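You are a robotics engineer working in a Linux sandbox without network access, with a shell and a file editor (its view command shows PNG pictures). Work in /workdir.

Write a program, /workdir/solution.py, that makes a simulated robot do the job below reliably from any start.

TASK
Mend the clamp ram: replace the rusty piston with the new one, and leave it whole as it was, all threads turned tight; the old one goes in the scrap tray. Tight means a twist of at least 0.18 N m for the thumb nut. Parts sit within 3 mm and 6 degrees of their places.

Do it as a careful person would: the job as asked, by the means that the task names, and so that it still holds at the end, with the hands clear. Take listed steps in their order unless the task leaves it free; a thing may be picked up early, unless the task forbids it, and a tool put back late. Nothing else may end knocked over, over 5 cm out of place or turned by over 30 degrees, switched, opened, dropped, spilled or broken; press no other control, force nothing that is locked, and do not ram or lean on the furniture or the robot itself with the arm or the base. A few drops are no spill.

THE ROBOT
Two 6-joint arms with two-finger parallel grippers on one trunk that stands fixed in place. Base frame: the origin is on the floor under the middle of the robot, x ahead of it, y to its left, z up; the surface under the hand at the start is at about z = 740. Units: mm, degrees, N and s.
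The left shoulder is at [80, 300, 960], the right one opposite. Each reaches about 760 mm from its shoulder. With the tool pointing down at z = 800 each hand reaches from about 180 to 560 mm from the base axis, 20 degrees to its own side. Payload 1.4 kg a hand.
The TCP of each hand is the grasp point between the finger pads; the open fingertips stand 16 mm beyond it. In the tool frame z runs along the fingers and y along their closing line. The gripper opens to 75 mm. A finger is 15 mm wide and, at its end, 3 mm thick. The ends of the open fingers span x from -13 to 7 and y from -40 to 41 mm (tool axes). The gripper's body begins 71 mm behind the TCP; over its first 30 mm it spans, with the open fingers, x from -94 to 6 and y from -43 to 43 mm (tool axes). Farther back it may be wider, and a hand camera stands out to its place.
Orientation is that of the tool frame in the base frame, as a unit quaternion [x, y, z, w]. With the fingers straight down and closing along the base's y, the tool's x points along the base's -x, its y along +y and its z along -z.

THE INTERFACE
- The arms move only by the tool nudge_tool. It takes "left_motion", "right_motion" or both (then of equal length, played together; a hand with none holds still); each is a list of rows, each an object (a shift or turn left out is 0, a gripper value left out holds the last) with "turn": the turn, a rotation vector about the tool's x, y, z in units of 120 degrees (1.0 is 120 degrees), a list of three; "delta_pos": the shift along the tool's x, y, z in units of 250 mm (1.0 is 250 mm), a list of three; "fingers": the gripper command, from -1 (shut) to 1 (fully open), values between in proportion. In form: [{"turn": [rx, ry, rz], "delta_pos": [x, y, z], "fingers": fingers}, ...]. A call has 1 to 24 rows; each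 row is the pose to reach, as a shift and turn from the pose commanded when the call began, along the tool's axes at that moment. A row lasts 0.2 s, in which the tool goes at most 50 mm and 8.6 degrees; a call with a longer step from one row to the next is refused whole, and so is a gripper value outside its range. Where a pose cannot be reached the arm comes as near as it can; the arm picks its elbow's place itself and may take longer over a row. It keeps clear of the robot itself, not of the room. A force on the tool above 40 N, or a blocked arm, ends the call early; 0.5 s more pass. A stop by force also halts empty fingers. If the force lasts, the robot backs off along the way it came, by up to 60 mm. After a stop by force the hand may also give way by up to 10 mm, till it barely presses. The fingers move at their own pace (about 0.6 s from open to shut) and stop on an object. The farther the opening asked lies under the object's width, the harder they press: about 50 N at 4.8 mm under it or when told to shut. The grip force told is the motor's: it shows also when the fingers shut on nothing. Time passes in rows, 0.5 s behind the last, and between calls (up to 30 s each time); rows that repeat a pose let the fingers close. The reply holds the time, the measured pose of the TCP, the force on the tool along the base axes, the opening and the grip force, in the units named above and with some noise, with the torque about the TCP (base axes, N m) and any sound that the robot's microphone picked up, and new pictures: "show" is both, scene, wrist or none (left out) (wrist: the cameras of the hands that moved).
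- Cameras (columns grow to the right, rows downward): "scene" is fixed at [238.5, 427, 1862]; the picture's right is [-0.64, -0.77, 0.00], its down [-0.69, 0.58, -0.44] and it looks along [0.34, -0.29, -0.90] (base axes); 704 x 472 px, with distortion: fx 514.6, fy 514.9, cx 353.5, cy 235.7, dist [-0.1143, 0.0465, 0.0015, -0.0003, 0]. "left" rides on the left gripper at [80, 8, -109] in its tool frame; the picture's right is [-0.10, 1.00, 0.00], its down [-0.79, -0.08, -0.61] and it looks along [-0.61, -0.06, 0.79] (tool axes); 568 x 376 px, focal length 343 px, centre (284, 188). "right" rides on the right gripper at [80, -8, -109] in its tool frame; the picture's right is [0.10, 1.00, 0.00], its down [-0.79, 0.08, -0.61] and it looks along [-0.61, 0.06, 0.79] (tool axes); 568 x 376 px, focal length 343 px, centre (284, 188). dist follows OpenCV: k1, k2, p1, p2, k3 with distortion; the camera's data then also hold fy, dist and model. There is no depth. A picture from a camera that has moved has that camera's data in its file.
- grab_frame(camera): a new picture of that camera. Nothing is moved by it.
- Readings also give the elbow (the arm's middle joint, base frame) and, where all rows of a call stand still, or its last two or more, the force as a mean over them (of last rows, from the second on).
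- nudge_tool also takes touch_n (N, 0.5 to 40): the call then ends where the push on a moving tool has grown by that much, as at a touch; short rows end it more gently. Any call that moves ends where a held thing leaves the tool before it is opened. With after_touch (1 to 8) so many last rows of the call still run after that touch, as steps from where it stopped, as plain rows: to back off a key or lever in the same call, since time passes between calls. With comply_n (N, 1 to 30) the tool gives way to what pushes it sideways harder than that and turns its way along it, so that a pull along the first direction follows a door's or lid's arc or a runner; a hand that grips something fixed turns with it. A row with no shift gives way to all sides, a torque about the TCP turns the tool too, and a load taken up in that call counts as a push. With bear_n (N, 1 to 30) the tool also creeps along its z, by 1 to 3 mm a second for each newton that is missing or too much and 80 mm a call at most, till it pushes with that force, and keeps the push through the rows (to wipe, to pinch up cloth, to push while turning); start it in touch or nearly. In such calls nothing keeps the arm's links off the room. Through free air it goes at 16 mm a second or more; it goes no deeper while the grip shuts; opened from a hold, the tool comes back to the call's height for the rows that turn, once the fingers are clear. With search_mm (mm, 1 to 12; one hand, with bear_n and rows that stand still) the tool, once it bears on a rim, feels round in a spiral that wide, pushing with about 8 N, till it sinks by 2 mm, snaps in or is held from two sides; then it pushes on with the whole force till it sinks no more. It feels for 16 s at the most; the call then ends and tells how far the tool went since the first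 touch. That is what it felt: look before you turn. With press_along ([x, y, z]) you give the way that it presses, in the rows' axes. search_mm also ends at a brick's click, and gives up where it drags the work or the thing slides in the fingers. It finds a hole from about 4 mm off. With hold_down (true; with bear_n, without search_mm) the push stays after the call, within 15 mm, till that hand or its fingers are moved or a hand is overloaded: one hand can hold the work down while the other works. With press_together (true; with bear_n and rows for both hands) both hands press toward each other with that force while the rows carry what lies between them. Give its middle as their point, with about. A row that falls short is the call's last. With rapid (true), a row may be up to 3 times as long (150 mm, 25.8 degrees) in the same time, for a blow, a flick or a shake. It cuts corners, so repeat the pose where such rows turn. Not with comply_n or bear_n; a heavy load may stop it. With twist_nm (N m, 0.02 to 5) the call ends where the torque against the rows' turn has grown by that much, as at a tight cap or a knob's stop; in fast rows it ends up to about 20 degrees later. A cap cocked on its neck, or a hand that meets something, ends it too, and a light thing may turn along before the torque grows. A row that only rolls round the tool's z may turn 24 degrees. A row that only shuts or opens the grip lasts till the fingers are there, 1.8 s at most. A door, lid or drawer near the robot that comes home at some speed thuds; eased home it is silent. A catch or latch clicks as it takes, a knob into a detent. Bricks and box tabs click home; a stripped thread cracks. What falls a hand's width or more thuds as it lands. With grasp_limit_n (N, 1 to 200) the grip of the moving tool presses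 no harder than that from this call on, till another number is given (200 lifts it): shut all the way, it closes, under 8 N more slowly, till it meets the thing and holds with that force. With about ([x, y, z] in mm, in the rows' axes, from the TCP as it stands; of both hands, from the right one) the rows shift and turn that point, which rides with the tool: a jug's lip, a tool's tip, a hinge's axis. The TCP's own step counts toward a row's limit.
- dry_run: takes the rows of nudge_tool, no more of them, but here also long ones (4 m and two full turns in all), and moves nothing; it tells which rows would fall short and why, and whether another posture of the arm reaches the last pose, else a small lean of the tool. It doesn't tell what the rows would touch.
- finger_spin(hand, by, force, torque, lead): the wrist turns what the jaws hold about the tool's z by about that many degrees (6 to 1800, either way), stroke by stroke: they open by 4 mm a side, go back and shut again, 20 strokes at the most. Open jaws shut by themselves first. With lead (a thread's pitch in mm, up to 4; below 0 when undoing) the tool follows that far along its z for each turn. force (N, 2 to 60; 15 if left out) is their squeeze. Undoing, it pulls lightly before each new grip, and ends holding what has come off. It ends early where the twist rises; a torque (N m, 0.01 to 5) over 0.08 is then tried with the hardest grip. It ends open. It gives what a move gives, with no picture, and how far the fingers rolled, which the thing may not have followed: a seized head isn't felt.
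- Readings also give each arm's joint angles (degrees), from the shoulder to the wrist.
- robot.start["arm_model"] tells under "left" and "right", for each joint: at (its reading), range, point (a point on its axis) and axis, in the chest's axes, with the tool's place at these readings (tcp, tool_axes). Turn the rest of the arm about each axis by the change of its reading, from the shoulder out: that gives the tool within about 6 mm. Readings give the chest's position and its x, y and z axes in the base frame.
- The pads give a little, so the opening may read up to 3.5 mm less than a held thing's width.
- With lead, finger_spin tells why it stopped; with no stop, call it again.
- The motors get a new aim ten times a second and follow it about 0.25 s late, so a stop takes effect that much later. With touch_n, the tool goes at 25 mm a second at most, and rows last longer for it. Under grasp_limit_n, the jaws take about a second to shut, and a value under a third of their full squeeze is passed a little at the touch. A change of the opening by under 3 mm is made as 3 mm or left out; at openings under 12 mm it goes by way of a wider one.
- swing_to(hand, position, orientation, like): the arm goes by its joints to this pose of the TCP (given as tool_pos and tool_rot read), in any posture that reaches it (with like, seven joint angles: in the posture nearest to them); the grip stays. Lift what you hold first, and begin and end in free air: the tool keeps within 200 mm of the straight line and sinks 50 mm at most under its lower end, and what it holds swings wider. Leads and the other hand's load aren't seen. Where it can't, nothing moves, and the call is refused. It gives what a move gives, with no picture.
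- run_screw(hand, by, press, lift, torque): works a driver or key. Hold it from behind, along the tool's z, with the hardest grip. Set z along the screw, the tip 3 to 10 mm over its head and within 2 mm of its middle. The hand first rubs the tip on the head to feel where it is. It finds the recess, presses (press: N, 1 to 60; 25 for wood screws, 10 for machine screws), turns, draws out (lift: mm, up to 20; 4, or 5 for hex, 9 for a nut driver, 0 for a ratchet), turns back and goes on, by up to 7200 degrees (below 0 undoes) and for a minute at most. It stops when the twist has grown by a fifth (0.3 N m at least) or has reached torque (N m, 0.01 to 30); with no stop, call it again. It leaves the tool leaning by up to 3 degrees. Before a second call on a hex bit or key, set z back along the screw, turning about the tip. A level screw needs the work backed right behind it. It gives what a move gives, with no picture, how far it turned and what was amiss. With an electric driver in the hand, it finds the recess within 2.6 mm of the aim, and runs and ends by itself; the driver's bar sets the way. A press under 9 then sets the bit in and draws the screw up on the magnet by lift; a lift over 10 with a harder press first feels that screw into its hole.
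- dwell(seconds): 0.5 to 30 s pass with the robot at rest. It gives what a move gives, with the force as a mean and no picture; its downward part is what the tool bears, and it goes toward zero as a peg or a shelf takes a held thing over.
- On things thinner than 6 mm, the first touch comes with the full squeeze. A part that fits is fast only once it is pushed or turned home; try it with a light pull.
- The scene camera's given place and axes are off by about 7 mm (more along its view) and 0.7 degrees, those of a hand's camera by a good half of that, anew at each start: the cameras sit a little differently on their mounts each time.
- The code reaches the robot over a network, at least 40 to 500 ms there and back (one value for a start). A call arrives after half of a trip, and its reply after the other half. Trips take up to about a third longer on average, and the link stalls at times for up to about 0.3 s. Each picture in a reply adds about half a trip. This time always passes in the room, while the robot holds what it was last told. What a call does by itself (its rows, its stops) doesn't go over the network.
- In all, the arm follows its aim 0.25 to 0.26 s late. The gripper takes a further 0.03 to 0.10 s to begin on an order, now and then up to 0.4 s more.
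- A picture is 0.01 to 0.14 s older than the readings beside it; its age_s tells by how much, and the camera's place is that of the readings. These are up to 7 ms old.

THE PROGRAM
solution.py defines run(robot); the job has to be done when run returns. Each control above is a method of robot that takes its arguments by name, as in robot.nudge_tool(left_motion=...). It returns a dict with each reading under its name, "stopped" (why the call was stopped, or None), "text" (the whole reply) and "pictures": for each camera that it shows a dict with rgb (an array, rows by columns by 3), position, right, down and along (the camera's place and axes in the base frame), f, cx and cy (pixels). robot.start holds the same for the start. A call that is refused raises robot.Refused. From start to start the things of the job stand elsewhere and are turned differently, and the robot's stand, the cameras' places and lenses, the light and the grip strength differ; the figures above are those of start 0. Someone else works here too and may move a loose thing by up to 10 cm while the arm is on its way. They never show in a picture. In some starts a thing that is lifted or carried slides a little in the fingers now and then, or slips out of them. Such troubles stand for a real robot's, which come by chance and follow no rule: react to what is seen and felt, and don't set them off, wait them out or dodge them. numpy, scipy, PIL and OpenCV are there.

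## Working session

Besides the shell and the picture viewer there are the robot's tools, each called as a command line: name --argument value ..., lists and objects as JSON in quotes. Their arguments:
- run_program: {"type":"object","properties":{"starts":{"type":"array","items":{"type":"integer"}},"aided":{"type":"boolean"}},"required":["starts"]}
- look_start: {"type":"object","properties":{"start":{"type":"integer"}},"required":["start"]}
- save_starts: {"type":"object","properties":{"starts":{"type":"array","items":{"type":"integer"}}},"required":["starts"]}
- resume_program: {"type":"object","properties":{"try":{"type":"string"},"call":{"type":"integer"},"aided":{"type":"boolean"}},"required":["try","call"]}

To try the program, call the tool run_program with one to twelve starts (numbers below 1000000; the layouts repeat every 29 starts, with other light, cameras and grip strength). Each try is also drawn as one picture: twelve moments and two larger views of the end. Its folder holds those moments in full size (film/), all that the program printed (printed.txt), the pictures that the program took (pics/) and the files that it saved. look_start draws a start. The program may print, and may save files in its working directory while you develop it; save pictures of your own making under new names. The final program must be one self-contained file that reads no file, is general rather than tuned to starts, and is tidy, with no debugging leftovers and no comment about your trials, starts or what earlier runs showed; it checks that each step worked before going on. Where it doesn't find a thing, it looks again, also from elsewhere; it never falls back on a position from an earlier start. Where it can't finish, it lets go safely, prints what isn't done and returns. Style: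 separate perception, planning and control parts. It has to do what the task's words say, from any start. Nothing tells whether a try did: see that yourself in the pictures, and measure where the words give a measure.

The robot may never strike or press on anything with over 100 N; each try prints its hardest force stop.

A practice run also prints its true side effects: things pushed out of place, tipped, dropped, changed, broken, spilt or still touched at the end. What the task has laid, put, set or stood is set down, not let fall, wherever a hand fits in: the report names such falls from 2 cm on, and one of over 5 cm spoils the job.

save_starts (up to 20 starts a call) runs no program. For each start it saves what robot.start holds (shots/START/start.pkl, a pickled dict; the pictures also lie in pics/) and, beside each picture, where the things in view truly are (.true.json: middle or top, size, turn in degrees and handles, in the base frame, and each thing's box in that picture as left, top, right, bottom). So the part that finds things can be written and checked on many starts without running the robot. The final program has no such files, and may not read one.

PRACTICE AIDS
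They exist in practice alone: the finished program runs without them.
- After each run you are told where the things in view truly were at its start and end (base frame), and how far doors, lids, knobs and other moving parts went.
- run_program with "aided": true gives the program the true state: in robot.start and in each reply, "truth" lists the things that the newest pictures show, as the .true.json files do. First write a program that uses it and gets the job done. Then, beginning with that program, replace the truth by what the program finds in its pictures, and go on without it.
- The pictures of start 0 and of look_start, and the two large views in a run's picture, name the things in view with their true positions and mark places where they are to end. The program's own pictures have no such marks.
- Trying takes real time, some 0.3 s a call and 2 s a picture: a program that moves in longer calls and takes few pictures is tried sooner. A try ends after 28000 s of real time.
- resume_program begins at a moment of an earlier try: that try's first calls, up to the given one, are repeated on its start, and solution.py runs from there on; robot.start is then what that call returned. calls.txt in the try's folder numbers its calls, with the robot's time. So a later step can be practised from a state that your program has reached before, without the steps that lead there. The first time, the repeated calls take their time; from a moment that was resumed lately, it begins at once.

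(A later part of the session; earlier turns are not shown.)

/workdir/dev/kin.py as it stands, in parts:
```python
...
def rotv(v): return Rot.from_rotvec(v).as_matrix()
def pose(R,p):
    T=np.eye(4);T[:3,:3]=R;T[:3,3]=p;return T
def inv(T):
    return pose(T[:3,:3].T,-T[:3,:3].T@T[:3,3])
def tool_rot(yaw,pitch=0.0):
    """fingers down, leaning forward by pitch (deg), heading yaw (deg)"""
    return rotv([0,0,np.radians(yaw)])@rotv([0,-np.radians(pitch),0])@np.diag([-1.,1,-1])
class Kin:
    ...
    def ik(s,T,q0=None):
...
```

```bash
cd /workdir/dev; cat > base.py <<'E'
import pickle,os,time
class Arm:
    def __init__(s,robot,hand):
        s.r=robot;s.h=hand;s.k=Kin(robot.start,hand);s.last=robot.start
        s.cmd=s.meas()
    def meas(s,rep=None):
        rep=rep or s.last
        return pose(Rot.from_quat(rep[s.h+'_tool_rot']).as_matrix(),np.array(rep[s.h+'_tool_pos']))
    def rows(s,Ts,fingers=None):
        out=[]
        for T in Ts:
            D=inv(s.cmd)@T
            r={'turn':(np.degrees(Rot.from_matrix(D[:3,:3]).as_rotvec())/120).tolist(),'delta_pos':(D[:3,3]/250).tolist()}
            if fingers is not None: r['fingers']=fingers
            out.append(r)
        return out
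    def path(s,T,step=30,ang=7):
        w=Rot.from_matrix(T[:3,:3]@s.cmd[:3,:3].T).as_rotvec();d=T[:3,3]-s.cmd[:3,3]
        n=int(max(1,np.ceil(np.linalg.norm(d)/step),np.ceil(np.degrees(np.linalg.norm(w))/ang)))
        return [pose(rotv(w*i/n)@s.cmd[:3,:3],s.cmd[:3,3]+d*i/n) for i in range(1,n+1)]
    def go(s,T,fingers=None,step=30,ang=7,hold=0,**kw):
        P=s.path(T,step,ang)+[T]*hold
        while P:
            Q,P=P[:24],P[24:]
            s.last=s.r.nudge_tool(**{s.h+'_motion':s.rows(Q,fingers)},**kw)
            s.cmd=Q[-1]
            if s.last['stopped']:
                print('STOP',s.last['stopped']);break
        return s.last
    def rep(s,tag=''):
        M=s.meas();print(tag,s.h,'t',s.last['time'],'err',np.round(M[:3,3]-s.cmd[:3,3],1),np.round(np.degrees(Rot.from_matrix(M[:3,:3]@s.cmd[:3,:3].T).as_rotvec()),1),'F',s.last[s.h+'_contact_force'],'T',s.last[s.h+'_torque'],'w',s.last[s.h+'_grip_width'],s.last[s.h+'_grip_force'],'q',s.last[s.h+'_joint angles'])
LOG=[]
def snap(robot,cam,tag=''):
    r=robot.grab_frame(camera=cam);LOG.append((tag,cam,r));return r
def save():
    pickle.dump(LOG,open('log.pkl','wb'))
def truth(rep,name):
    return [t for t in rep['truth'] if t['name']==name]
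E
cat > e1.py <<'E'
def run(robot):
    print(os.getcwd(),os.listdir('.'),[a for a in dir(robot) if a[0]!='_'])
    print(type(robot.start['truth']), robot.start['truth'])
    L=Arm(robot,'left');R=Arm(robot,'right')
    c=np.array([435,110,850.])
    def view(A,tgt,yaw,pitch,dist,tag):
        Rm=tool_rot(yaw,pitch)
        along=Rm@np.array([-0.5,0,0.866]);cam=tgt-along*dist
        T=pose(Rm,cam-Rm@np.array([80,0,-109.]))
        q,e=A.k.ik(T);print(tag,np.round(T[:3,3]),np.round(q),round(e,1))
        A.go(T,hold=2);A.rep(tag);r=snap(robot,A.h,tag)
        return r
    L.go(pose(tool_rot(0,10),[350,280,980]));L.rep()
    r=view(L,c,0,0,270,'a');print(r.keys());print(r['text']);print(r.get('truth'))
    view(L,c,-40,10,270,'b')
    view(L,c,-80,0,290,'c')
    view(L,c+[0,0,-10],-20,40,260,'d')
    view(L,np.array([464,341,810.]),0,20,240,'e')
    view(R,c+[0,0,-10],60,50,250,'f')
    view(R,c+[0,0,-10],80,60,220,'g')
    snap(robot,'scene','h')
    save()
E
cat kin.py base.py e1.py > ../solution.py
```

```text
(no output)
```

run_program --starts '[3]' --aided true

```text
start 3: the program ran to its end; ended at 20 s after 16 calls; force stops 0; side effects: none; picture: runs/004_start3/film.png
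truly, at the start (base frame, mm): new piston middle [464.0, 341.0, 816.0], turned 48.0 degrees; ram head middle [435.0, 110.0, 852.0], turned -90.0 degrees; rubber pad middle [435.0, 110.0, 908.0], turned -90.0 degrees; thumb nut middle [435.0, 155.0, 871.0], turned -90.0 degrees; thumb nut middle [435.0, 65.0, 871.0], turned -90.0 degrees; rusty piston middle [435.0, 110.0, 846.0], turned -90.0 degrees; ram scrap top [485.0, -190.0, 756.0], turned -90.0 degrees; scrap tray middle [485.0, -190.0, 767.0], turned -90.0 degrees; ram barrel middle [435.0, 110.0, 815.0], turned -90.0 degrees; ram kit board middle [505.0, 110.0, 752.0], turned -90.0 degrees; ram leaflet middle [793.0, 430.0, 873.0], turned -88.0 degrees
truly, at the end (base frame, mm): new piston middle [464.0, 341.0, 816.0], turned 48.0 degrees; ram head middle [435.0, 110.0, 852.0], turned -90.0 degrees; rubber pad middle [435.0, 110.0, 908.0], turned -90.0 degrees; thumb nut middle [435.0, 155.0, 871.0], turned -90.0 degrees; thumb nut middle [435.0, 65.0, 871.0], turned -90.0 degrees; rusty piston middle [435.0, 110.0, 846.0], turned -90.0 degrees; ram scrap top [485.0, -190.0, 756.0], turned -90.0 degrees; ram barrel middle [435.0, 110.0, 815.0], turned -90.0 degrees; ram kit board middle [505.0, 110.0, 752.0], turned -90.0 degrees; scrap tray middle [485.0, -190.0, 767.0], turned -90.0 degrees; ram leaflet middle [793.0, 430.0, 873.0], turned -88.0 degrees
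 48.0, 'tilt': 0, 'foot_top_z': [752.0, 880.0]}, {'name': 'ram head', 'centre': [435.0, 110.0, 852.0], 'size': [115.0, 50.0, 21.0], 'yaw': -90.0, 'tilt': 0, 'foot_top_z': [842.0, 863.0]}, {'name': 'rubber pad', 'centre': [435.0, 110.0, 908.0], 'size': [33.0, 33.0, 25.0], 'yaw': -90.0, 'tilt': 0, 'foot_top_z': [896.0, 921.0]}, {'name': 'thumb nut', 'centre': [435.0, 155.0, 871.0], 'size': [25.0, 25.0, 17.0], 'yaw': -90.0, 'tilt': 0, 'foot_top_z': [863.0, 880.0]}, {'name': 'thumb nut', 'centre': [435.0, 65.0, 871.0], 'size': [25.0, 25.0, 17.0], 'yaw': -90.0, 'tilt': 0, 'foot_top_z': [863.0, 880.0]}, {'name': 'rusty piston', 'centre': [435.0, 110.0, 846.0], 'size': [38.0, 38.0, 128.0], 'yaw': -90.0, 'tilt': 0, 'foot_top_z': [782.0, 910.0]}, {'name': 'ram scrap', 'top': [485.0, -190.0, 756.0], 'size': [104.0, 164.0], 'yaw': -90.0}, {'name': 'scrap tray', 'centre': [485.0, -190.0, 767.0], 'size': [110.0, 170.0, 30.0], 'yaw': -90.0, 'tilt': 0, 'foot_top_z': [752.0, 782.0]}, {'name': 'ram barrel', 'centre': [435.0, 110.0, 815.0], 'size': [150.0, 110.0, 127.0], 'yaw': -90.0, 'tilt': 0, 'foot_top_z': [752.0, 879.0]}, {'name': 'ram kit board', 'centre': [505.0, 110.0, 752.0], 'size': [820.0, 320.0, 24.0], 'yaw': -90.0, 'tilt': 0, 'foot_top_z': [740.0, 764.0]}]
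b [377. 159. 963.] [ 25.  17.  88.  65.  87. -15.] 0.0
b left t 6.0 err [-0.9 -0.1 -2.8] [0.7 0.2 0.3] F [4.0, -2.1, 1.3] T [0.07, -0.02, 0.06] w 75.0 0.0 q [24.9, 17.2, 0.0, 88.2, 65.5, 87.9, -14.7]
c [424. 174. 992.] [ 25.  32.  60.  87.  90. -55.] 0.0
c left t 8.3 err [-1.3 -0.9  2.5] [-0.4 -0.5  0.2] F [-5.1, 1.5, -2.1] T [-0.03, 0.01, 0.07] w 75.0 0.0 q [24.6, 31.5, 0.0, 60.9, 87.1, 89.8, -55.1]
d [329. 149. 897.] [ 32. -13. 142.  12.  98.   9.] 0.0
d left t 11.7 err [ 0.2 -0.8 -0.4] [ 0.2  0.4 -0.7] F [3.3, -0.7, 0.0] T [0.03, 0.04, -0.04] w 75.0 0.0 q [32.2, -12.4, 0.0, 141.4, 12.1, 97.4, 8.9]
e [393. 341. 889.] [ -7.   9. 116.  35.  87.  -7.] 0.0
e left t 14.3 err [-1.3 -0.7 -0.1] [ 0.2 -0.4  0.3] F [-1.9, -1.6, -0.5] T [0.01, 0.0, 0.03] w 75.0 0.1 q [-7.2, 8.0, 0.0, 117.1, 34.7, 87.8, -6.5]
f [379.  14. 875.] [ 40.  16. 124.  -8.  75. -13.] 0.0
f right t 17.7 err [ 2.3 -1.9  4.2] [ 0.5 -0.4 -0.6] F [-0.3, 0.0, 1.8] T [-0.04, 0.03, -0.04] w 75.0 0.0 q [39.8, 15.6, 0.0, 123.8, -8.4, 75.1, -12.8]
g [420.  26. 855.] [ 31.  29. 115. -13.  49. -30.] 0.0
g right t 19.7 err [-0.7 -0.4  0.8] [-0.2  0.3 -0.2] F [-5.2, -1.2, -0.9] T [-0.03, -0.03, -0.11] w 75.0 0.0 q [31.3, 29.2, 0.0, 115.1, -12.9, 49.6, -29.5]
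```

```bash
cd /workdir; ls -R runs/004_start3 | head -50; cut -c1-600 runs/004_start3/printed.txt | head -40; cat runs/004_start3/calls.txt | cut -c1-200 | head
```

```text
runs/004_start3:
calls.txt
film
film.png
log.pkl
pics
printed.txt
solution.py

runs/004_start3/film:
00_0s.png
01_0s.png
02_6s.png
03_6s.png
04_12s.png
05_12s.png
06_18s.png
07_18s.png
08_20s.png
09_20s.png
10_20s.png
11_20s.png

runs/004_start3/pics:
000_left.json
000_left.png
000_right.json
000_right.png
000_scene.json
000_scene.png
003_left.json
003_left.png
006_left.json
006_left.png
008_left.json
008_left.png
011_left.json
011_left.png
013_left.json
013_left.png
016_right.json
016_right.png
018_right.json
018_right.png
019_scene.json
019_scene.png
/workdir/runs/004_start3 ['.link', 'solution.py', 'printed.txt', 'pics'] ['Refused', 'start']
<class 'list'> [{'name': 'new piston', 'centre': [464.0, 341.0, 816.0], 'size': [38.0, 38.0, 128.0], 'yaw': 48.0, 'tilt': 0, 'foot_top_z': [752.0, 880.0]}, {'name': 'ram head', 'centre': [435.0, 110.0, 852.0], 'size': [115.0, 50.0, 21.0], 'yaw': -90.0, 'tilt': 0, 'foot_top_z': [842.0, 863.0]}, {'name': 'rubber pad', 'centre': [435.0, 110.0, 908.0], 'size': [33.0, 33.0, 25.0], 'yaw': -90.0, 'tilt': 0, 'foot_top_z': [896.0, 921.0]}, {'name': 'thumb nut', 'centre': [435.0, 155.0, 871.0], 'size': [25.0, 25.0, 17.0], 'yaw': -90.0, 'tilt': 0, 'foot_top_z': [863.0, 880.0]}, {'name': 'thumb nut', 'cen
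 left t 1.4 err [ 0.5  1.  -3.1] [-0.3  0.1 -0.4] F [5.1, -0.1, 2.4] T [-0.05, 0.0, -0.07] w 75.0 0.0 q [3.4, 4.5, 0.0, 99.7, 65.9, 90.2, 3.0]
a [380. 110. 975.] [28. 32. 64. 83. 90. 28.] 0.0
a left t 3.6 err [-2.6  2.8  0.9] [ 0.  -0.5 -0.3] F [-6.7, 4.6, -2.2] T [0.0, -0.04, -0.03] w 75.0 0.1 q [27.5, 30.7, 0.0, 66.3, 82.5, 90.3, 27.2]
dict_keys(['stopped', 'text', 'taken', 'truth', 'pictures'])
taken
[{'name': 'new piston', 'centre': [464.0, 341.0, 816.0], 'size': [38.0, 38.0, 128.0], 'yaw': 48.0, 'tilt': 0, 'foot_top_z': [752.0, 880.0]}, {'name': 'ram head', 'centre': [435.0, 110.0, 852.0], 'size': [115.0, 50.0, 21.0], 'yaw': -90.0, 'tilt': 0, 'foot_top_z': [842.0, 863.0]}, {'name': 'rubber pad', 'centre': [435.0, 110.0, 908.0], 'size': [33.0, 33.0, 25.0], 'yaw': -90.0, 'tilt': 0, 'foot_top_z': [896.0, 921.0]}, {'name': 'thumb nut', 'centre': [435.0, 155.0, 871.0], 'size': [25.0, 25.0, 17.0], 'yaw': -90.0, 'tilt': 0, 'foot_top_z': [863.0, 880.0]}, {'name': 'thumb nut', 'centre': [435.0, 6
b [377. 159. 963.] [ 25.  17.  88.  65.  87. -15.] 0.0
b left t 6.0 err [-0.9 -0.1 -2.8] [0.7 0.2 0.3] F [4.0, -2.1, 1.3] T [0.07, -0.02, 0.06] w 75.0 0.0 q [24.9, 17.2, 0.0, 88.2, 65.5, 87.9, -14.7]
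c [424. 174. 992.] [ 25.  32.  60.  87.  90. -55.] 0.0
c left t 8.3 err [-1.3 -0.9  2.5] [-0.4 -0.5  0.2] F [-5.1, 1.5, -2.1] T [-0.03, 0.01, 0.07] w 75.0 0.0 q [24.6, 31.5, 0.0, 60.9, 87.1, 89.8, -55.1]
d [329. 149. 897.] [ 32. -13. 142.  12.  98.   9.] 0.0
d left t 11.7 err [ 0.2 -0.8 -0.4] [ 0.2  0.4 -0.7] F [3.3, -0.7, 0.0] T [0.03, 0.04, -0.04] w 75.0 0.0 q [32.2, -12.4, 0.0, 141.4, 12.1, 97.4, 8.9]
e [393. 341. 889.] [ -7.   9. 116.  35.  87.  -7.] 0.0
e left t 14.3 err [-1.3 -0.7 -0.1] [ 0.2 -0.4  0.3] F [-1.9, -1.6, -0.5] T [0.01, 0.0, 0.03] w 75.0 0.1 q [-7.2, 8.0, 0.0, 117.1, 34.7, 87.8, -6.5]
f [379.  14. 875.] [ 40.  16. 124.  -8.  75. -13.] 0.0
f right t 17.7 err [ 2.3 -1.9  4.2] [ 0.5 -0.4 -0.6] F [-0.3, 0.0, 1.8] T [-0.04, 0.03, -0.04] w 75.0 0.0 q [39.8, 15.6, 0.0, 123.8, -8.4, 75.1, -12.8]
g [420.  26. 855.] [ 31.  29. 115. -13.  49. -30.] 0.0
g right t 19.7 err [-0.7 -0.4  0.8] [-0.2  0.3 -0.2] F [-5.2, -1.2, -0.9] T [-0.03, -0.03, -0.11] w 75.0 0.0 q [31.3, 29.2, 0.0, 115.1, -12.9, 49.6, -29.5]
1 1.4 s nudge_tool
2 3.6 s nudge_tool
3 3.7 s grab_frame
4 6.0 s nudge_tool
5 6.1 s grab_frame
6 8.3 s nudge_tool
7 8.4 s grab_frame
8 11.7 s nudge_tool
9 11.8 s grab_frame
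10 14.3 s nudge_tool
```

View /workdir/runs/004_start3/film.png

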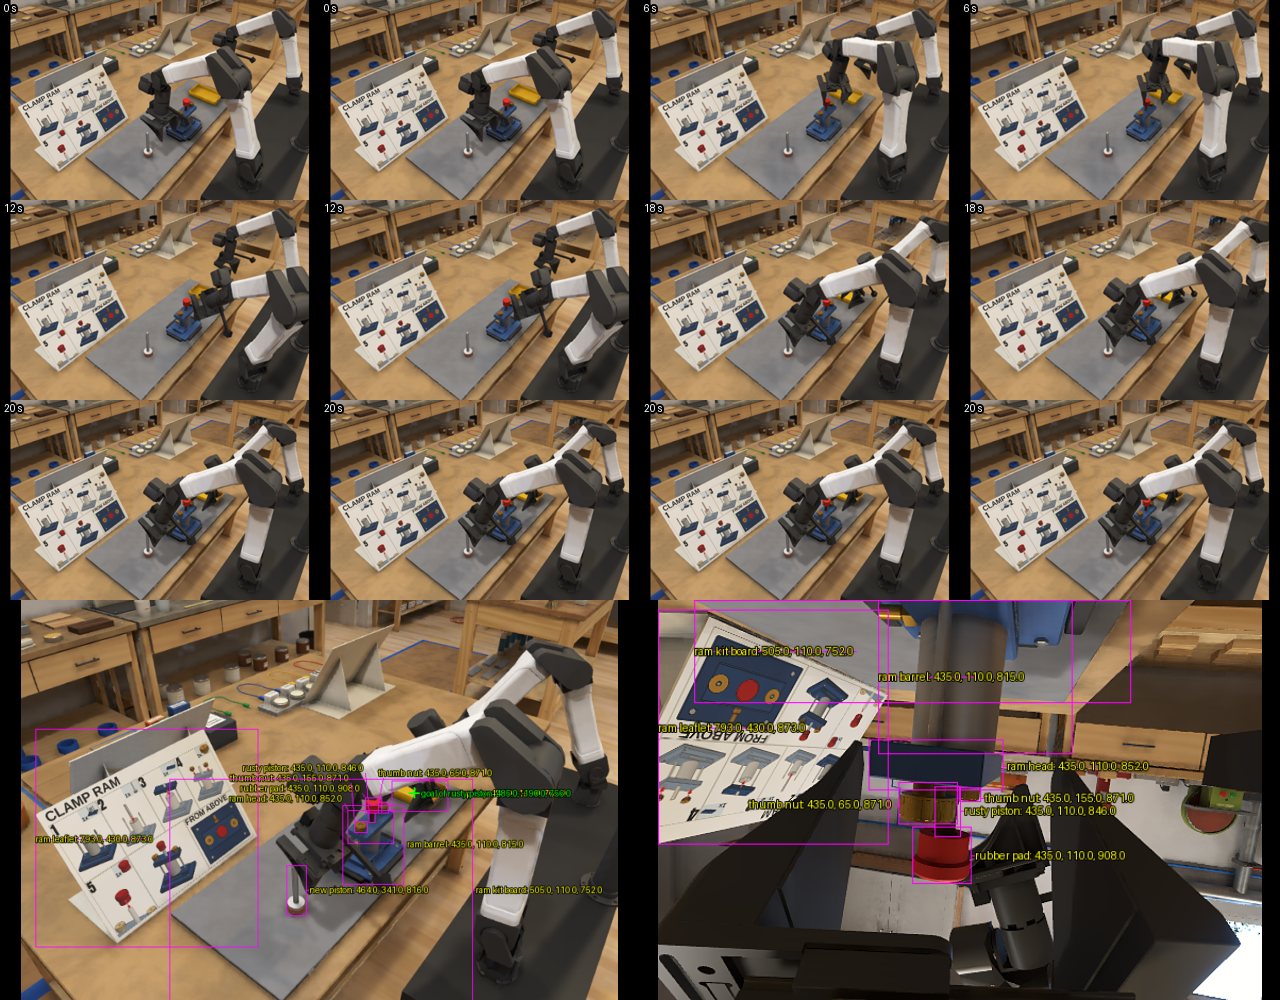

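```bash
cd /workdir/dev; cat > mont.py <<'E'
import sys,cv2,numpy as np
def mont(ims,out,cols=2,sc=1.0,labels=None):
    ims=[cv2.resize(i,None,fx=sc,fy=sc,interpolation=cv2.INTER_CUBIC if sc>1 else cv2.INTER_AREA) for i in ims]
    h=max(i.shape[0] for i in ims);w=max(i.shape[1] for i in ims)
    rows=(len(ims)+cols-1)//cols
    M=np.zeros((rows*h,cols*w,3),np.uint8)
    for k,i in enumerate(ims):
        y,x=k//cols*h,k%cols*w
        M[y:y+i.shape[0],x:x+i.shape[1]]=i
        if labels: 
            cv2.putText(M,str(labels[k]),(x+4,y+14),0,0.5,(0,0,0),3);cv2.putText(M,str(labels[k]),(x+4,y+14),0,0.5,(0,255,255),1)
    cv2.imwrite(out,M)
if __name__=='__main__':
    out,cols,sc=sys.argv[1],int(sys.argv[2]),float(sys.argv[3])
    mont([cv2.imread(f) for f in sys.argv[4:]],out,cols,sc,[f.split('/')[-1] for f in sys.argv[4:]])
E
P=../runs/004_start3/pics; python3 mont.py /tmp/a.png 2 1.4 $P/003_left.png $P/006_left.png $P/008_left.png $P/011_left.png $P/013_left.png $P/016_right.png
```

```text
(no output)
```

View /tmp/a.png

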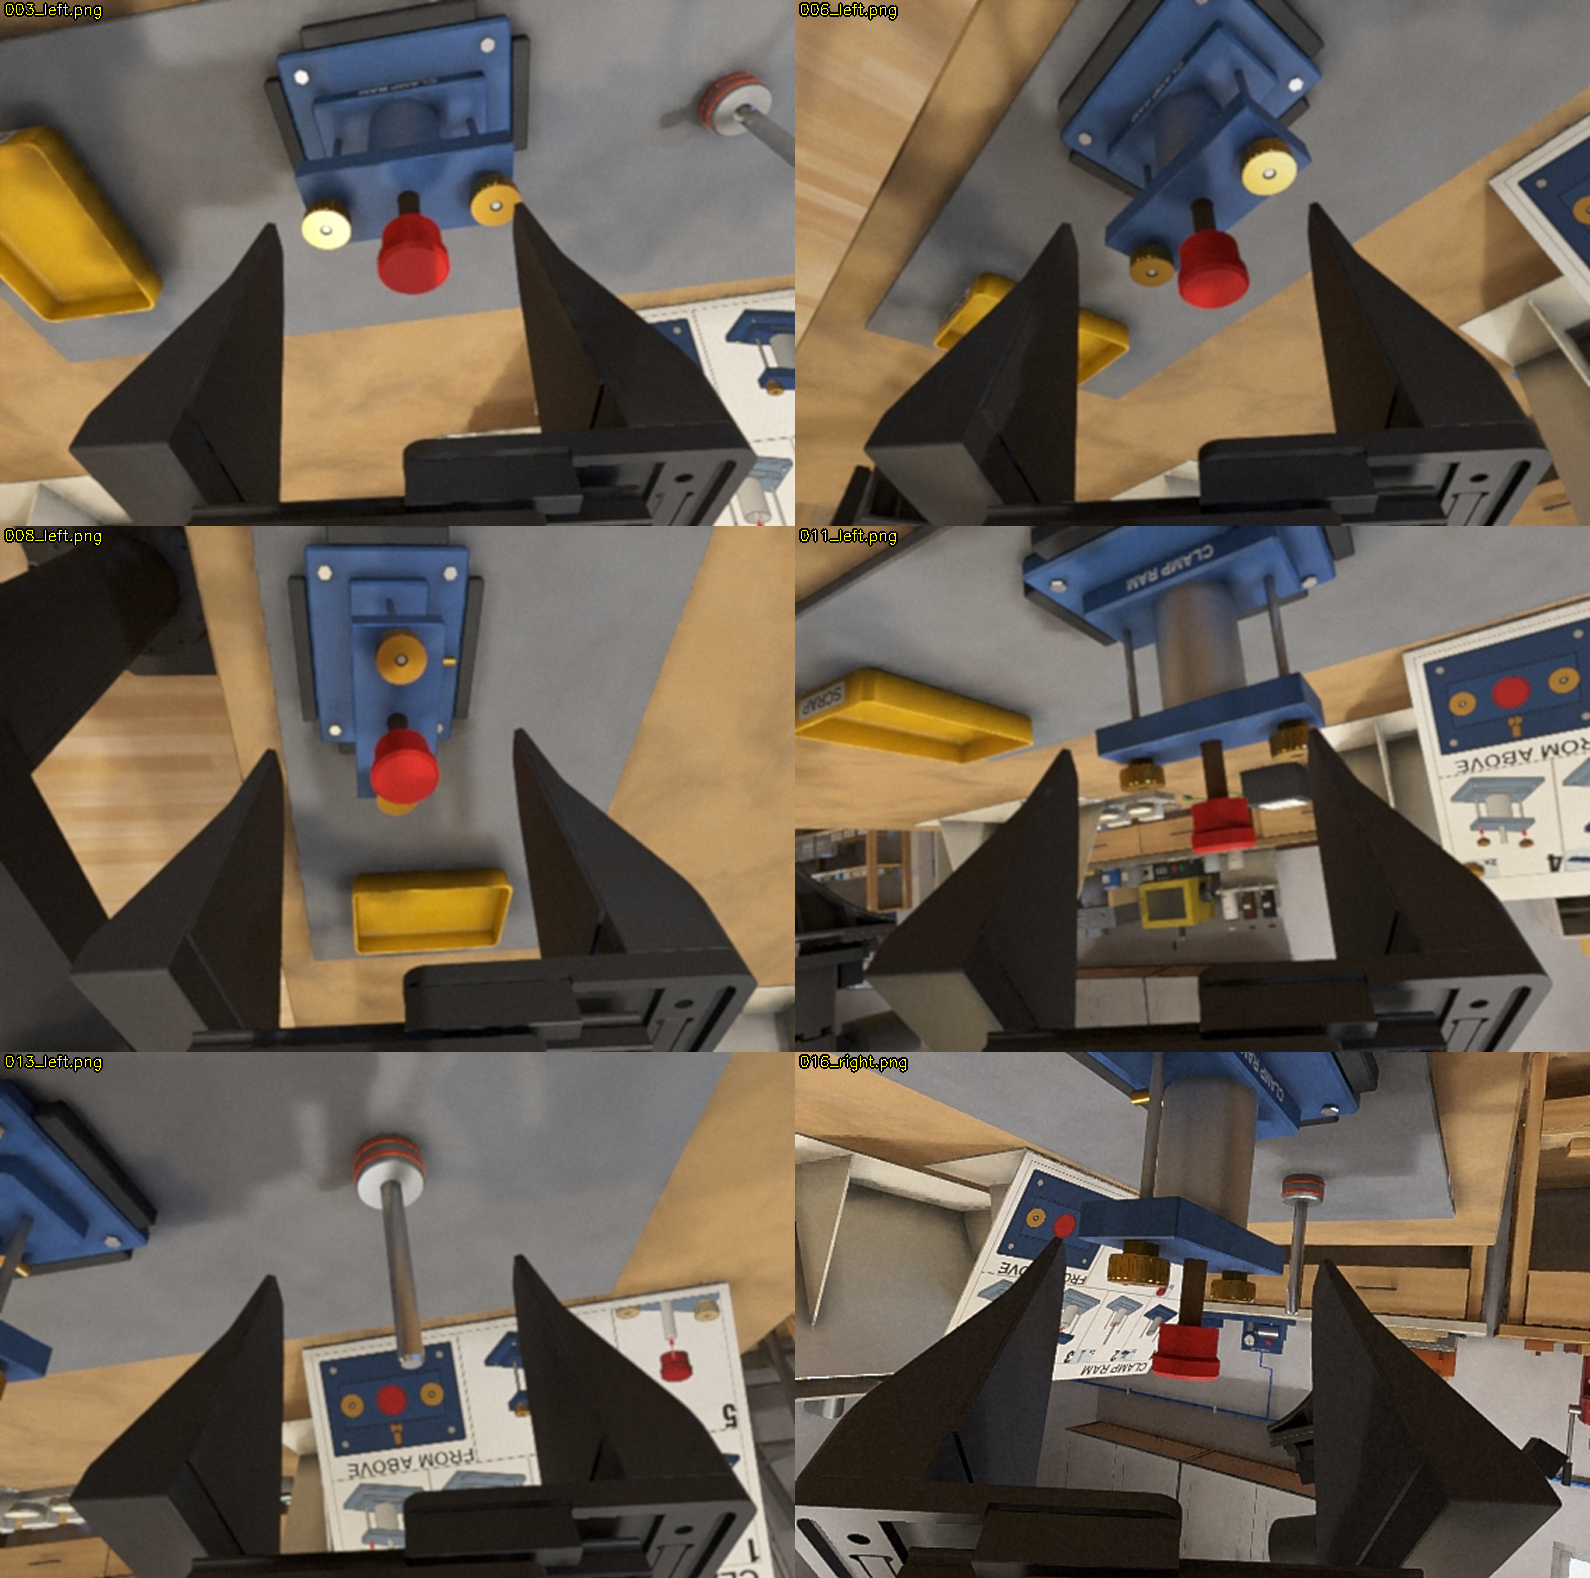

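```bash
cd /workdir/dev; cat > crop.py <<'E'
import sys,cv2,numpy as np
def crop(im,x0,y0,x1,y1,sc,gamma=1.0,grid=10):
    c=im[y0:y1,x0:x1]
    c=(255*(c/255.)**gamma).astype(np.uint8)
    c=cv2.resize(c,None,fx=sc,fy=sc,interpolation=cv2.INTER_CUBIC)
    if grid:
        for x in range((x0//grid+1)*grid,x1,grid):
            X=int((x-x0+.5)*sc);cv2.line(c,(X,0),(X,6),(0,255,255),1)
            if x%(2*grid)==0:cv2.putText(c,str(x),(X-12,18),0,.38,(0,255,255),1)
        for y in range((y0//grid+1)*grid,y1,grid):
            Y=int((y-y0+.5)*sc);cv2.line(c,(0,Y),(6,Y),(0,255,255),1)
            if y%(2*grid)==0:cv2.putText(c,str(y),(8,Y+4),0,.38,(0,255,255),1)
    return c
if __name__=='__main__':
    a=sys.argv
    cv2.imwrite(a[1],crop(cv2.imread(a[2]),*map(int,a[3:7]),float(a[7]),float(a[8]) if len(a)>8 else 1))
E
P=../runs/004_start3/pics; python3 -c "
from crop import *;from mont import *
mont([crop(cv2.imread('$P/016_right.png'),190,0,410,245,3.5,0.7),crop(cv2.imread('$P/018_right.png'),170,0,390,280,3.2,0.7)],'/tmp/a.png')"
```

```text
(no output)
```

View /tmp/a.png

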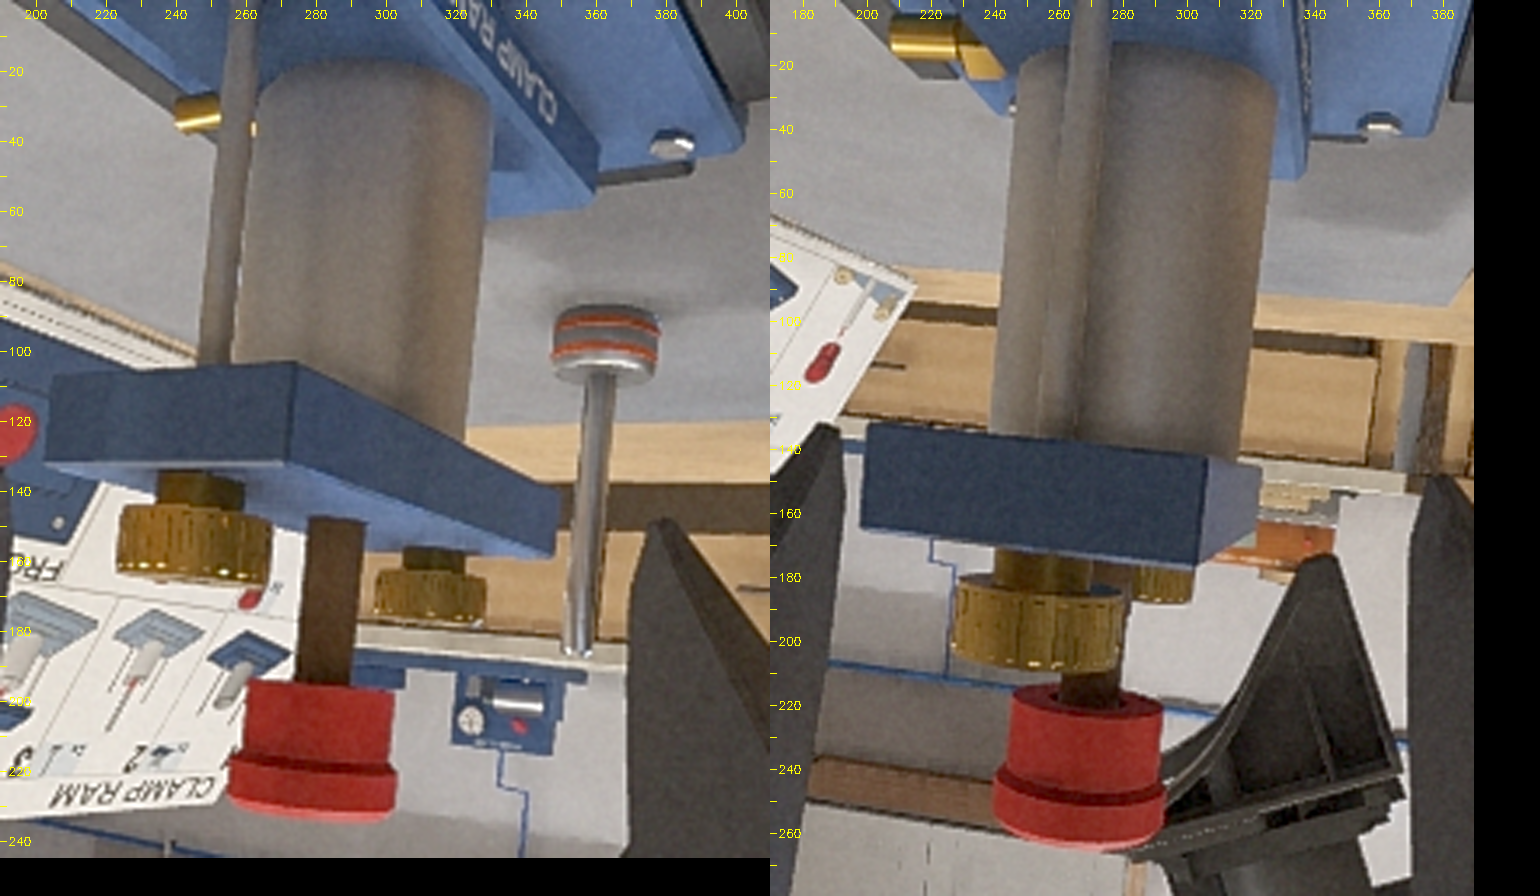

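```bash
cd /workdir/dev; cat > trk.py <<'E'
import cv2
from kin import *
def box(x0,x1,y0,y1,z0,z1,col): return ('box',np.array([x0,y0,z0],float),np.array([x1,y1,z1],float),col)
def cyl(x,y,r,z0,z1,col): return ('cyl',np.array([x,y,z0],float),np.array([r,r,z1],float),col)
def app(T,P): return np.asarray(P)@T[:3,:3].T+T[:3,3]
class Pic:
    def __init__(s,p):
        s.rgb=p['rgb'];s.f=p['f'];s.c=np.array([p['cx'],p['cy']])-0.5
        s.T=pose(Rot.from_matrix(np.c_[p['right'],p['down'],p['along']]).as_matrix(),p['position'])
        s.img=cv2.GaussianBlur(s.rgb.astype(np.float32),(0,0),0.7)
    def px(s,Pc): return s.f*Pc[...,:2]/Pc[...,2:]+s.c
    def ray(s,uv): return np.c_[(uv-s.c)/s.f,np.ones(len(uv))]
    def at(s,uv,img=None):
        img=s.img if img is None else img
        return cv2.remap(img,uv[...,0].astype(np.float32),uv[...,1].astype(np.float32),cv2.INTER_LINEAR,borderMode=cv2.BORDER_REPLICATE)
def cast(bodies,dirs):
    """bodies: (solids,T body->camera)"""
    best=np.full(len(dirs),np.inf);face=np.full(len(dirs),-1)
    k=0
    with np.errstate(all='ignore'):
      for solids,T in bodies:
        o=-T[:3,:3].T@T[:3,3];d=dirs@T[:3,:3]
        for kind,a,b,col in solids:
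            if kind=='box':
                t0=(a-o)/d;t1=(b-o)/d
                lo=np.minimum(t0,t1);tn=lo.max(1);tf=np.maximum(t0,t1).min(1);f=lo.argmax(1)
            else:
                e=o[:2]-a[:2];A=(d[:,:2]**2).sum(1);B=d[:,:2]@e;disc=np.sqrt(B*B-A*(e@e-b[0]**2))
                z0=(a[2]-o[2])/d[:,2];z1=(b[2]-o[2])/d[:,2]
                side=(-B-disc)/A;cap=np.minimum(z0,z1)
                tn=np.maximum(side,cap);tf=np.minimum((-B+disc)/A,np.maximum(z0,z1));f=np.where(cap>side,2,0)
            hit=(tn<tf)&(tn>0)&(tn<best)
            best[hit]=tn[hit];face[hit]=3*k+f[hit];k+=1
    return best,face
def outline(solid,eye,gap):
    kind,a,b,col=solid;P=[];D=[]
    def line(p,q):
        n=max(2,int(np.linalg.norm(q-p)/gap));t=(np.arange(n)[:,None]+.5)/n
        P.append(p+(q-p)*t);D.append(np.tile((q-p)/np.linalg.norm(q-p),(n,1)))
    if kind=='box':
        for i in range(3):
            j,k=(i+1)%3,(i+2)%3
            for u in(a,b):
                for v in(a,b):
                    p=a.copy();p[j]=u[j];p[k]=v[k];q=p.copy();q[i]=b[i];line(p,q)
    else:
        r=b[0];n=max(10,int(2*np.pi*r/gap));t=np.arange(n)*2*np.pi/n
        for z in(a[2],b[2]):
            P.append(np.c_[a[0]+r*np.cos(t),a[1]+r*np.sin(t),np.full(n,z)]);D.append(np.c_[-np.sin(t),np.cos(t),0*t])
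        e=eye[:2]-a[:2];L=np.linalg.norm(e)
        if L>r:
            for sg in(-1,1):
                t=np.arctan2(e[1],e[0])+sg*np.arccos(r/L);p=a+r*np.array([np.cos(t),np.sin(t),0]);line(p,np.r_[p[:2],b[2]])
    return np.vstack(P),np.vstack(D)
def draw(pic,bodies,sc=2,gap=1.0,im=None):
    if im is None: im=cv2.resize(pic.rgb[...,::-1],None,fx=sc,fy=sc,interpolation=cv2.INTER_CUBIC)
    for solids,T in bodies:
        eye=inv(T)[:3,3]
        for so in solids:
            P,D=outline(so,eye,gap);Pc=app(T,P);Pc=Pc[Pc[:,2]>10]
            if not len(Pc):continue
            t,_=cast(bodies,Pc/Pc[:,2:]);uv=pic.px(Pc[t>Pc[:,2]-1.0])
            for u,v in np.round((uv+.5)*sc-.5).astype(int):
                if 0<=u<im.shape[1] and 0<=v<im.shape[0]: im[v,u]=(0,255,0)
    return im
E
P=../runs/004_start3/pics; python3 -c "
from crop import *;from mont import *
mont([crop(cv2.imread('$P/003_left.png'),180,0,390,220,3.6,0.8),crop(cv2.imread('$P/011_left.png'),155,0,405,240,3.1,0.8)],'/tmp/a.png')"
```

```text
(no output)
```

View /tmp/a.png

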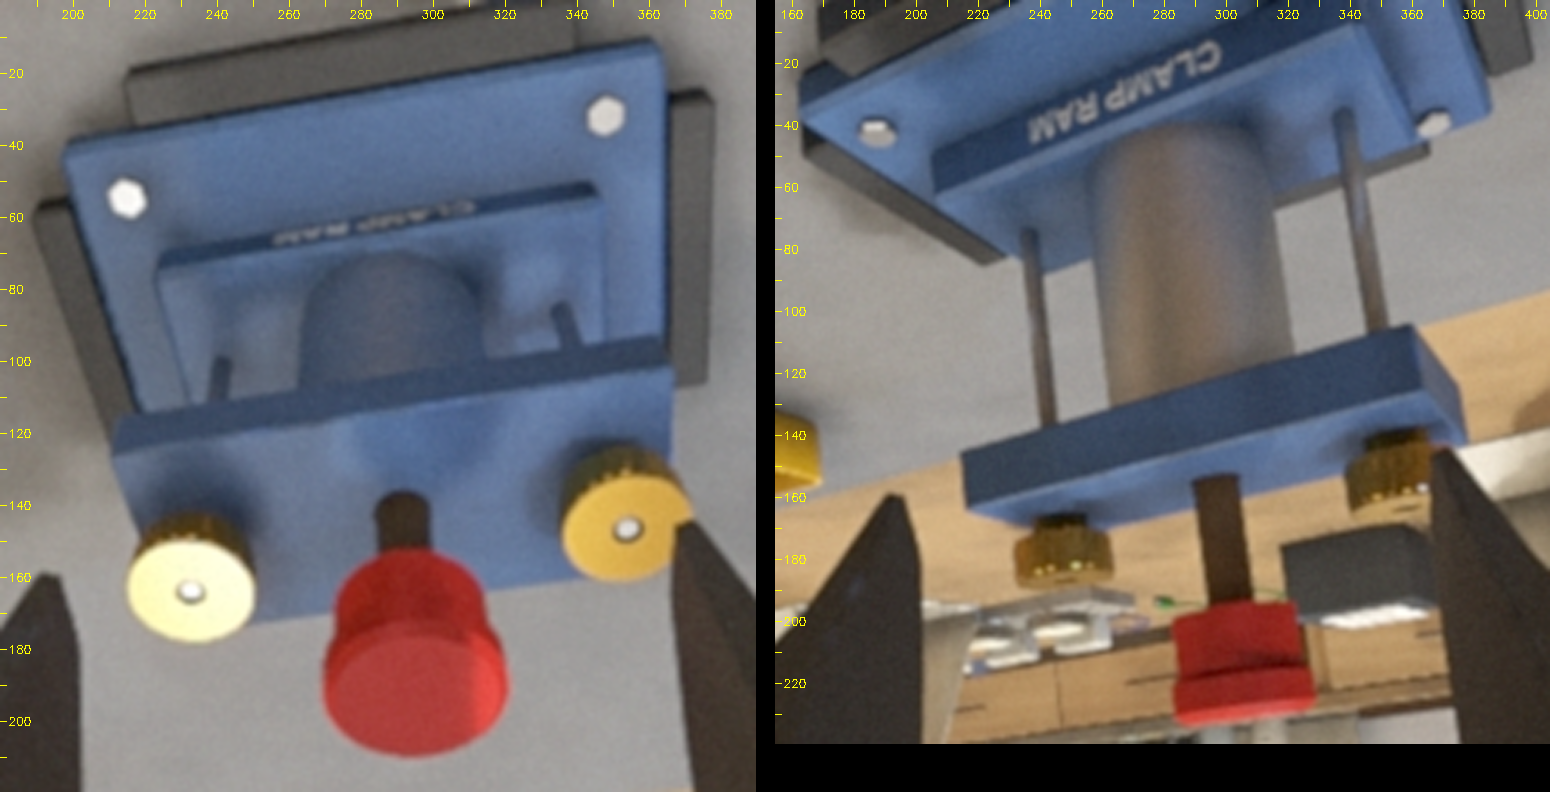

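```bash
cd /workdir/dev; cat >> trk.py <<'E'
def ramp(x,lo,hi): return np.clip((x-lo)/(hi-lo),0,1)
def likeness(rgb,col):
    r,g,b=rgb[...,0],rgb[...,1],rgb[...,2];s=r+g+b+20
    if col=='blue': return ramp((b-r)/s,0.06,0.12)
    if col=='red': return ramp((r-g)/s,0.2,0.3)
    if col=='brass': return ramp((g-b)/s,0.08,0.15)*ramp((r-b)/s,0.1,0.2)
    return np.ones_like(r)
VIVID=('blue','red','brass')
def samples(pic,bodies,free,gap=3.0,mask=None):
    cols=np.array([so[3] for solids,_ in bodies for so in solids]+['none'])
    P=[];D=[];S=[];k=0
    for i,(solids,T) in enumerate(bodies):
        eye=inv(T)[:3,3]
        for so in solids:
            if i in free:
                p,d=outline(so,eye,gap);P.append(app(T,p));D.append(d@T[:3,:3].T);S.append(np.full(len(p),k))
            k+=1
    P=np.vstack(P);D=np.vstack(D);S=np.concatenate(S)
    ok=P[:,2]>30;P,D,S=P[ok],D[ok],S[ok]
    uv=pic.px(P);t=pic.px(P+0.1*D)-uv;L=np.linalg.norm(t,axis=1);n=np.c_[-t[:,1],t[:,0]]/(L[:,None]+1e-9)
    h,w=pic.rgb.shape[:2]
    ok=(uv[:,0]>4)&(uv[:,0]<w-5)&(uv[:,1]>4)&(uv[:,1]<h-5)&(L>0.02*pic.f/P[:,2])
    P,S,uv,n=P[ok],S[ok],uv[ok],n[ok]
    if mask is not None:
        ok=mask[uv[:,1].astype(int),uv[:,0].astype(int)]==0;P,S,uv,n=P[ok],S[ok],uv[ok],n[ok]
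    N=len(P)
    t,f=cast(bodies,pic.ray(np.vstack([uv+k*n for k in(0,-0.4,0.4,-2.2,2.2)])));t=t.reshape(5,N);f=f.reshape(5,N)
    ok=(t[0]>P[:,2]-0.7)&(f[1]!=f[2])&(f[1]==f[3])&(f[2]==f[4])&((f[1]//3==S)|(f[2]//3==S))
    return P[ok],S[ok],uv[ok],n[ok],cols[f[1][ok]//3],cols[f[2][ok]//3]
def match(pic,uv,n,ca,cb,reach):
    s=np.arange(-reach-2.5,reach+2.6,0.5)
    prof=pic.at(uv[:,None]+s[None,:,None]*n[:,None])
    t=np.c_[n[:,1],-n[:,0]][:,None]
    prof=(prof+pic.at(uv[:,None]+s[None,:,None]*n[:,None]+t)+pic.at(uv[:,None]+s[None,:,None]*n[:,None]-t))/3
    g=np.linalg.norm(prof[:,2:]-prof[:,:-2],axis=2)
    A=prof[:,1:-9];B=prof[:,9:-1];mid=g[:,4:-4];lo=g[:,3:-5];hi=g[:,5:-3];ss=s[5:-5]
    w=np.ones_like(mid)
    for col in VIVID:
        la,lb=likeness(A,col),likeness(B,col);ia=(ca==col)[:,None];ib=(cb==col)[:,None]
        w*=np.where(ia,la,np.where(ib,1-0.8*la,1))*np.where(ib,lb,np.where(ia,1-0.8*lb,1))
    sc=np.where((mid>=lo)&(mid>hi)&(mid>4),np.minimum(mid,25)**0.7*w*np.exp(-0.5*(ss/reach)**2),0)
    j=sc.argmax(1);i=np.arange(len(uv))
    off=ss[j]+0.25*(lo[i,j]-hi[i,j])/np.minimum(lo[i,j]-2*mid[i,j]+hi[i,j],-1e-6)
    q=np.where(sc[i,j]>0,w[i,j]*ramp(mid[i,j],3,14),0)
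    return np.where(q>0,off,0),q
E
cat > geo1.py <<'E'
from trk import *
from mont import mont
import pickle
from scipy.optimize import least_squares
log=pickle.load(open('../runs/004_start3/log.pkl','rb'))
pics=[Pic(r['pictures'][c]) for t,c,r in log if c!='scene']
names='bx by bz px py pz br hx hy h0 h1 rr ry boltx bolty boltr boltz cr c1 nr n1 pr p0 p1 pR p2 rod railw railz railx raily gap'.split()
g0=dict(zip(names,[55,75,12,25,57.5,26,24,25,57.5,96,111,3,45,42,62,5,3,7,117,12.5,128,15,144,161,16.5,169,5.5,10,12,38,52,1]))
def model(g):
    G=type('G',(),g)
    s=[box(-G.bx,G.bx,-G.by,G.by,0,G.bz,'blue'),box(-G.px,G.px,-G.py,G.py,G.bz,G.pz,'blue'),cyl(0,0,G.br,G.pz,G.h0,'steel'),box(-G.hx,G.hx,-G.hy,G.hy,G.h0,G.h1,'blue'),cyl(0,0,G.rod,G.h1,G.p0,'rust'),cyl(0,0,G.pr,G.p0,G.p1,'red'),cyl(0,0,G.pR,G.p1,G.p2,'red')]
    for a in(-1,1):
        s+=[cyl(0,a*G.ry,G.rr,G.pz,G.h0,'steel'),cyl(0,a*G.ry,G.cr,G.h1,G.c1,'brass'),cyl(0,a*G.ry,G.nr,G.c1,G.n1,'brass')]
        x=sorted([a*(G.bx+G.gap),a*(G.bx+G.gap+G.railw)]);y=sorted([a*(G.by+G.gap),a*(G.by+G.gap+G.railw)])
        s+=[box(*x,-G.raily,G.raily,0,G.railz,'dark'),box(-G.railx,G.railx,*y,0,G.railz,'dark')]
        for b in(-1,1): s+=[cyl(a*G.boltx,b*G.bolty,G.boltr,G.bz,G.bz+G.boltz,'steel')]
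    return s
W=pose(np.eye(3),[435,110,752])
def dT(x): return pose(rotv(x[3:]/100),x[:3])
def fmask(p):
    m=(p.img.max(2)<62)&(np.abs(p.img[...,2]-p.img[...,0])<14)
    m[:125]=0
    return cv2.dilate(cv2.morphologyEx(m.astype(np.uint8),cv2.MORPH_OPEN,np.ones((7,7))),np.ones((9,9)))
def coarse(p,T,S):
    h,w=p.rgb.shape[:2];k=4
    u,v=np.meshgrid(np.arange(0,w,k)+1.5,np.arange(0,h,k)+1.5);t,f=cast([(S,T)],p.ray(np.c_[u.ravel(),v.ravel()]))
    cols=np.array([s[3] for s in S]+['none'])[f//3].reshape(u.shape);sm=cv2.resize(p.img,(w//k,h//k),interpolation=cv2.INTER_AREA);tot=0
    for c in('blue','red'):
        tot=tot+cv2.matchTemplate(np.pad(likeness(sm,c)-0.3,15).astype(np.float32),(cols==c).astype(np.float32),cv2.TM_CCORR)*(3 if c=='red' else 1)
    j,i=np.unravel_index(tot.argmax(),tot.shape);d=np.array([i-15,j-15])*k/p.f
    return pose(rotv([-d[1],d[0],0]),[0,0,0])@T
if __name__=='__main__':
    del pics[4]
    Ts=[coarse(p,inv(p.T)@W,model(g0)) for p in pics];g=dict(g0);M=[fmask(p) for p in pics]
    for it,reach in enumerate([12,12,10,8,6,6,5,5,4,4,3,3,2.5,2,2]):
        S=model(g);obs=[]
        for p,T,m in zip(pics,Ts,M):
            P,si,uv,n,ca,cb=samples(p,[(S,T)],[0],2.0,m);off,q=match(p,uv,n,ca,cb,reach)
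            Pb=app(inv(T),P);a=np.array([S[i][1] for i in si]);b=np.array([S[i][2] for i in si]);isb=np.array([S[i][0]=='box' for i in si])[:,None]
            ext=np.where(isb,b-a,b-a*[0,0,1]);obs.append((si,(Pb-a)/ext,isb,uv+off[:,None]*n,n,q))
        free=[k for k in names if k not in('ry',)] if it>3 else []
        def res(x):
            gg=dict(g);gg.update(zip(free,x[6*len(Ts):]));S=model(gg);A=np.array([s[1] for s in S]);B=np.array([s[2] for s in S]);out=[]
            for k,(p,T,(si,fr,isb,uv,n,q)) in enumerate(zip(pics,Ts,obs)):
                P=A[si]+fr*np.where(isb,B[si]-A[si],B[si]-A[si]*[0,0,1])
                out.append(((p.px(app(T@dT(x[6*k:6*k+6]),P))-uv)*n).sum(1)*np.sqrt(q))
            out.append(np.array([(gg[k]-g0[k])*0.3 for k in free]))
            return np.concatenate(out)
        r=least_squares(res,np.r_[np.zeros(6*len(Ts)),[g[k] for k in free]],loss='cauchy',f_scale=reach/5,max_nfev=12)
        Ts=[T@dT(r.x[6*k:6*k+6]) for k,T in enumerate(Ts)];g.update(zip(free,r.x[6*len(Ts):]))
    print(np.median(np.abs(r.fun[r.fun!=0])),{k:round(float(v),1) for k,v in g.items()})
    for p,T in zip(pics,Ts):
        C=W@inv(T);print(np.round(C[:3,3]-p.T[:3,3],1),np.round(np.degrees(Rot.from_matrix(C[:3,:3]@p.T[:3,:3].T).as_rotvec()),1))
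    mont([draw(p,[(model(g),T)])[0:540,300:820] for p,T in zip(pics,Ts)],'/tmp/a.png',3)
E
time python3 geo1.py
```

```text
0.18514247656153826 {'bx': 53.2, 'by': 73.3, 'bz': 13.5, 'px': 26.3, 'py': 57.3, 'pz': 26.6, 'br': 23.7, 'hx': 24.8, 'hy': 57.3, 'h0': 94.9, 'h1': 109.8, 'rr': 2.8, 'ry': 45.0, 'boltx': 42.1, 'bolty': 60.0, 'boltr': 4.1, 'boltz': 3.5, 'cr': 7.2, 'c1': 116.7, 'nr': 12.7, 'n1': 127.4, 'pr': 14.7, 'p0': 143.5, 'p1': 159.6, 'pR': 16.7, 'p2': 166.5, 'rod': 5.7, 'railw': 13.0, 'railz': 10.8, 'railx': 39.5, 'raily': 54.5, 'gap': 1.6}
[-12.5   1.4  -2.9] [ 0.8 -4.1 -3.2]
[-6.3  1.8  1.4] [ 1.2 -4.3 -3.1]
[-1.7 -3.8  7.2] [ 0.8 -4.  -3.4]
[-8.1  3.5 -0.5] [ 1.5 -4.4 -1.5]
[-7.4 13.3  4.7] [ 0.8 -1.7 -3.6]
[-10.1  11.8   6.3] [-0.2 -1.2 -3. ]
real	0m11.446s
user	0m19.367s
sys	0m0.247s
```

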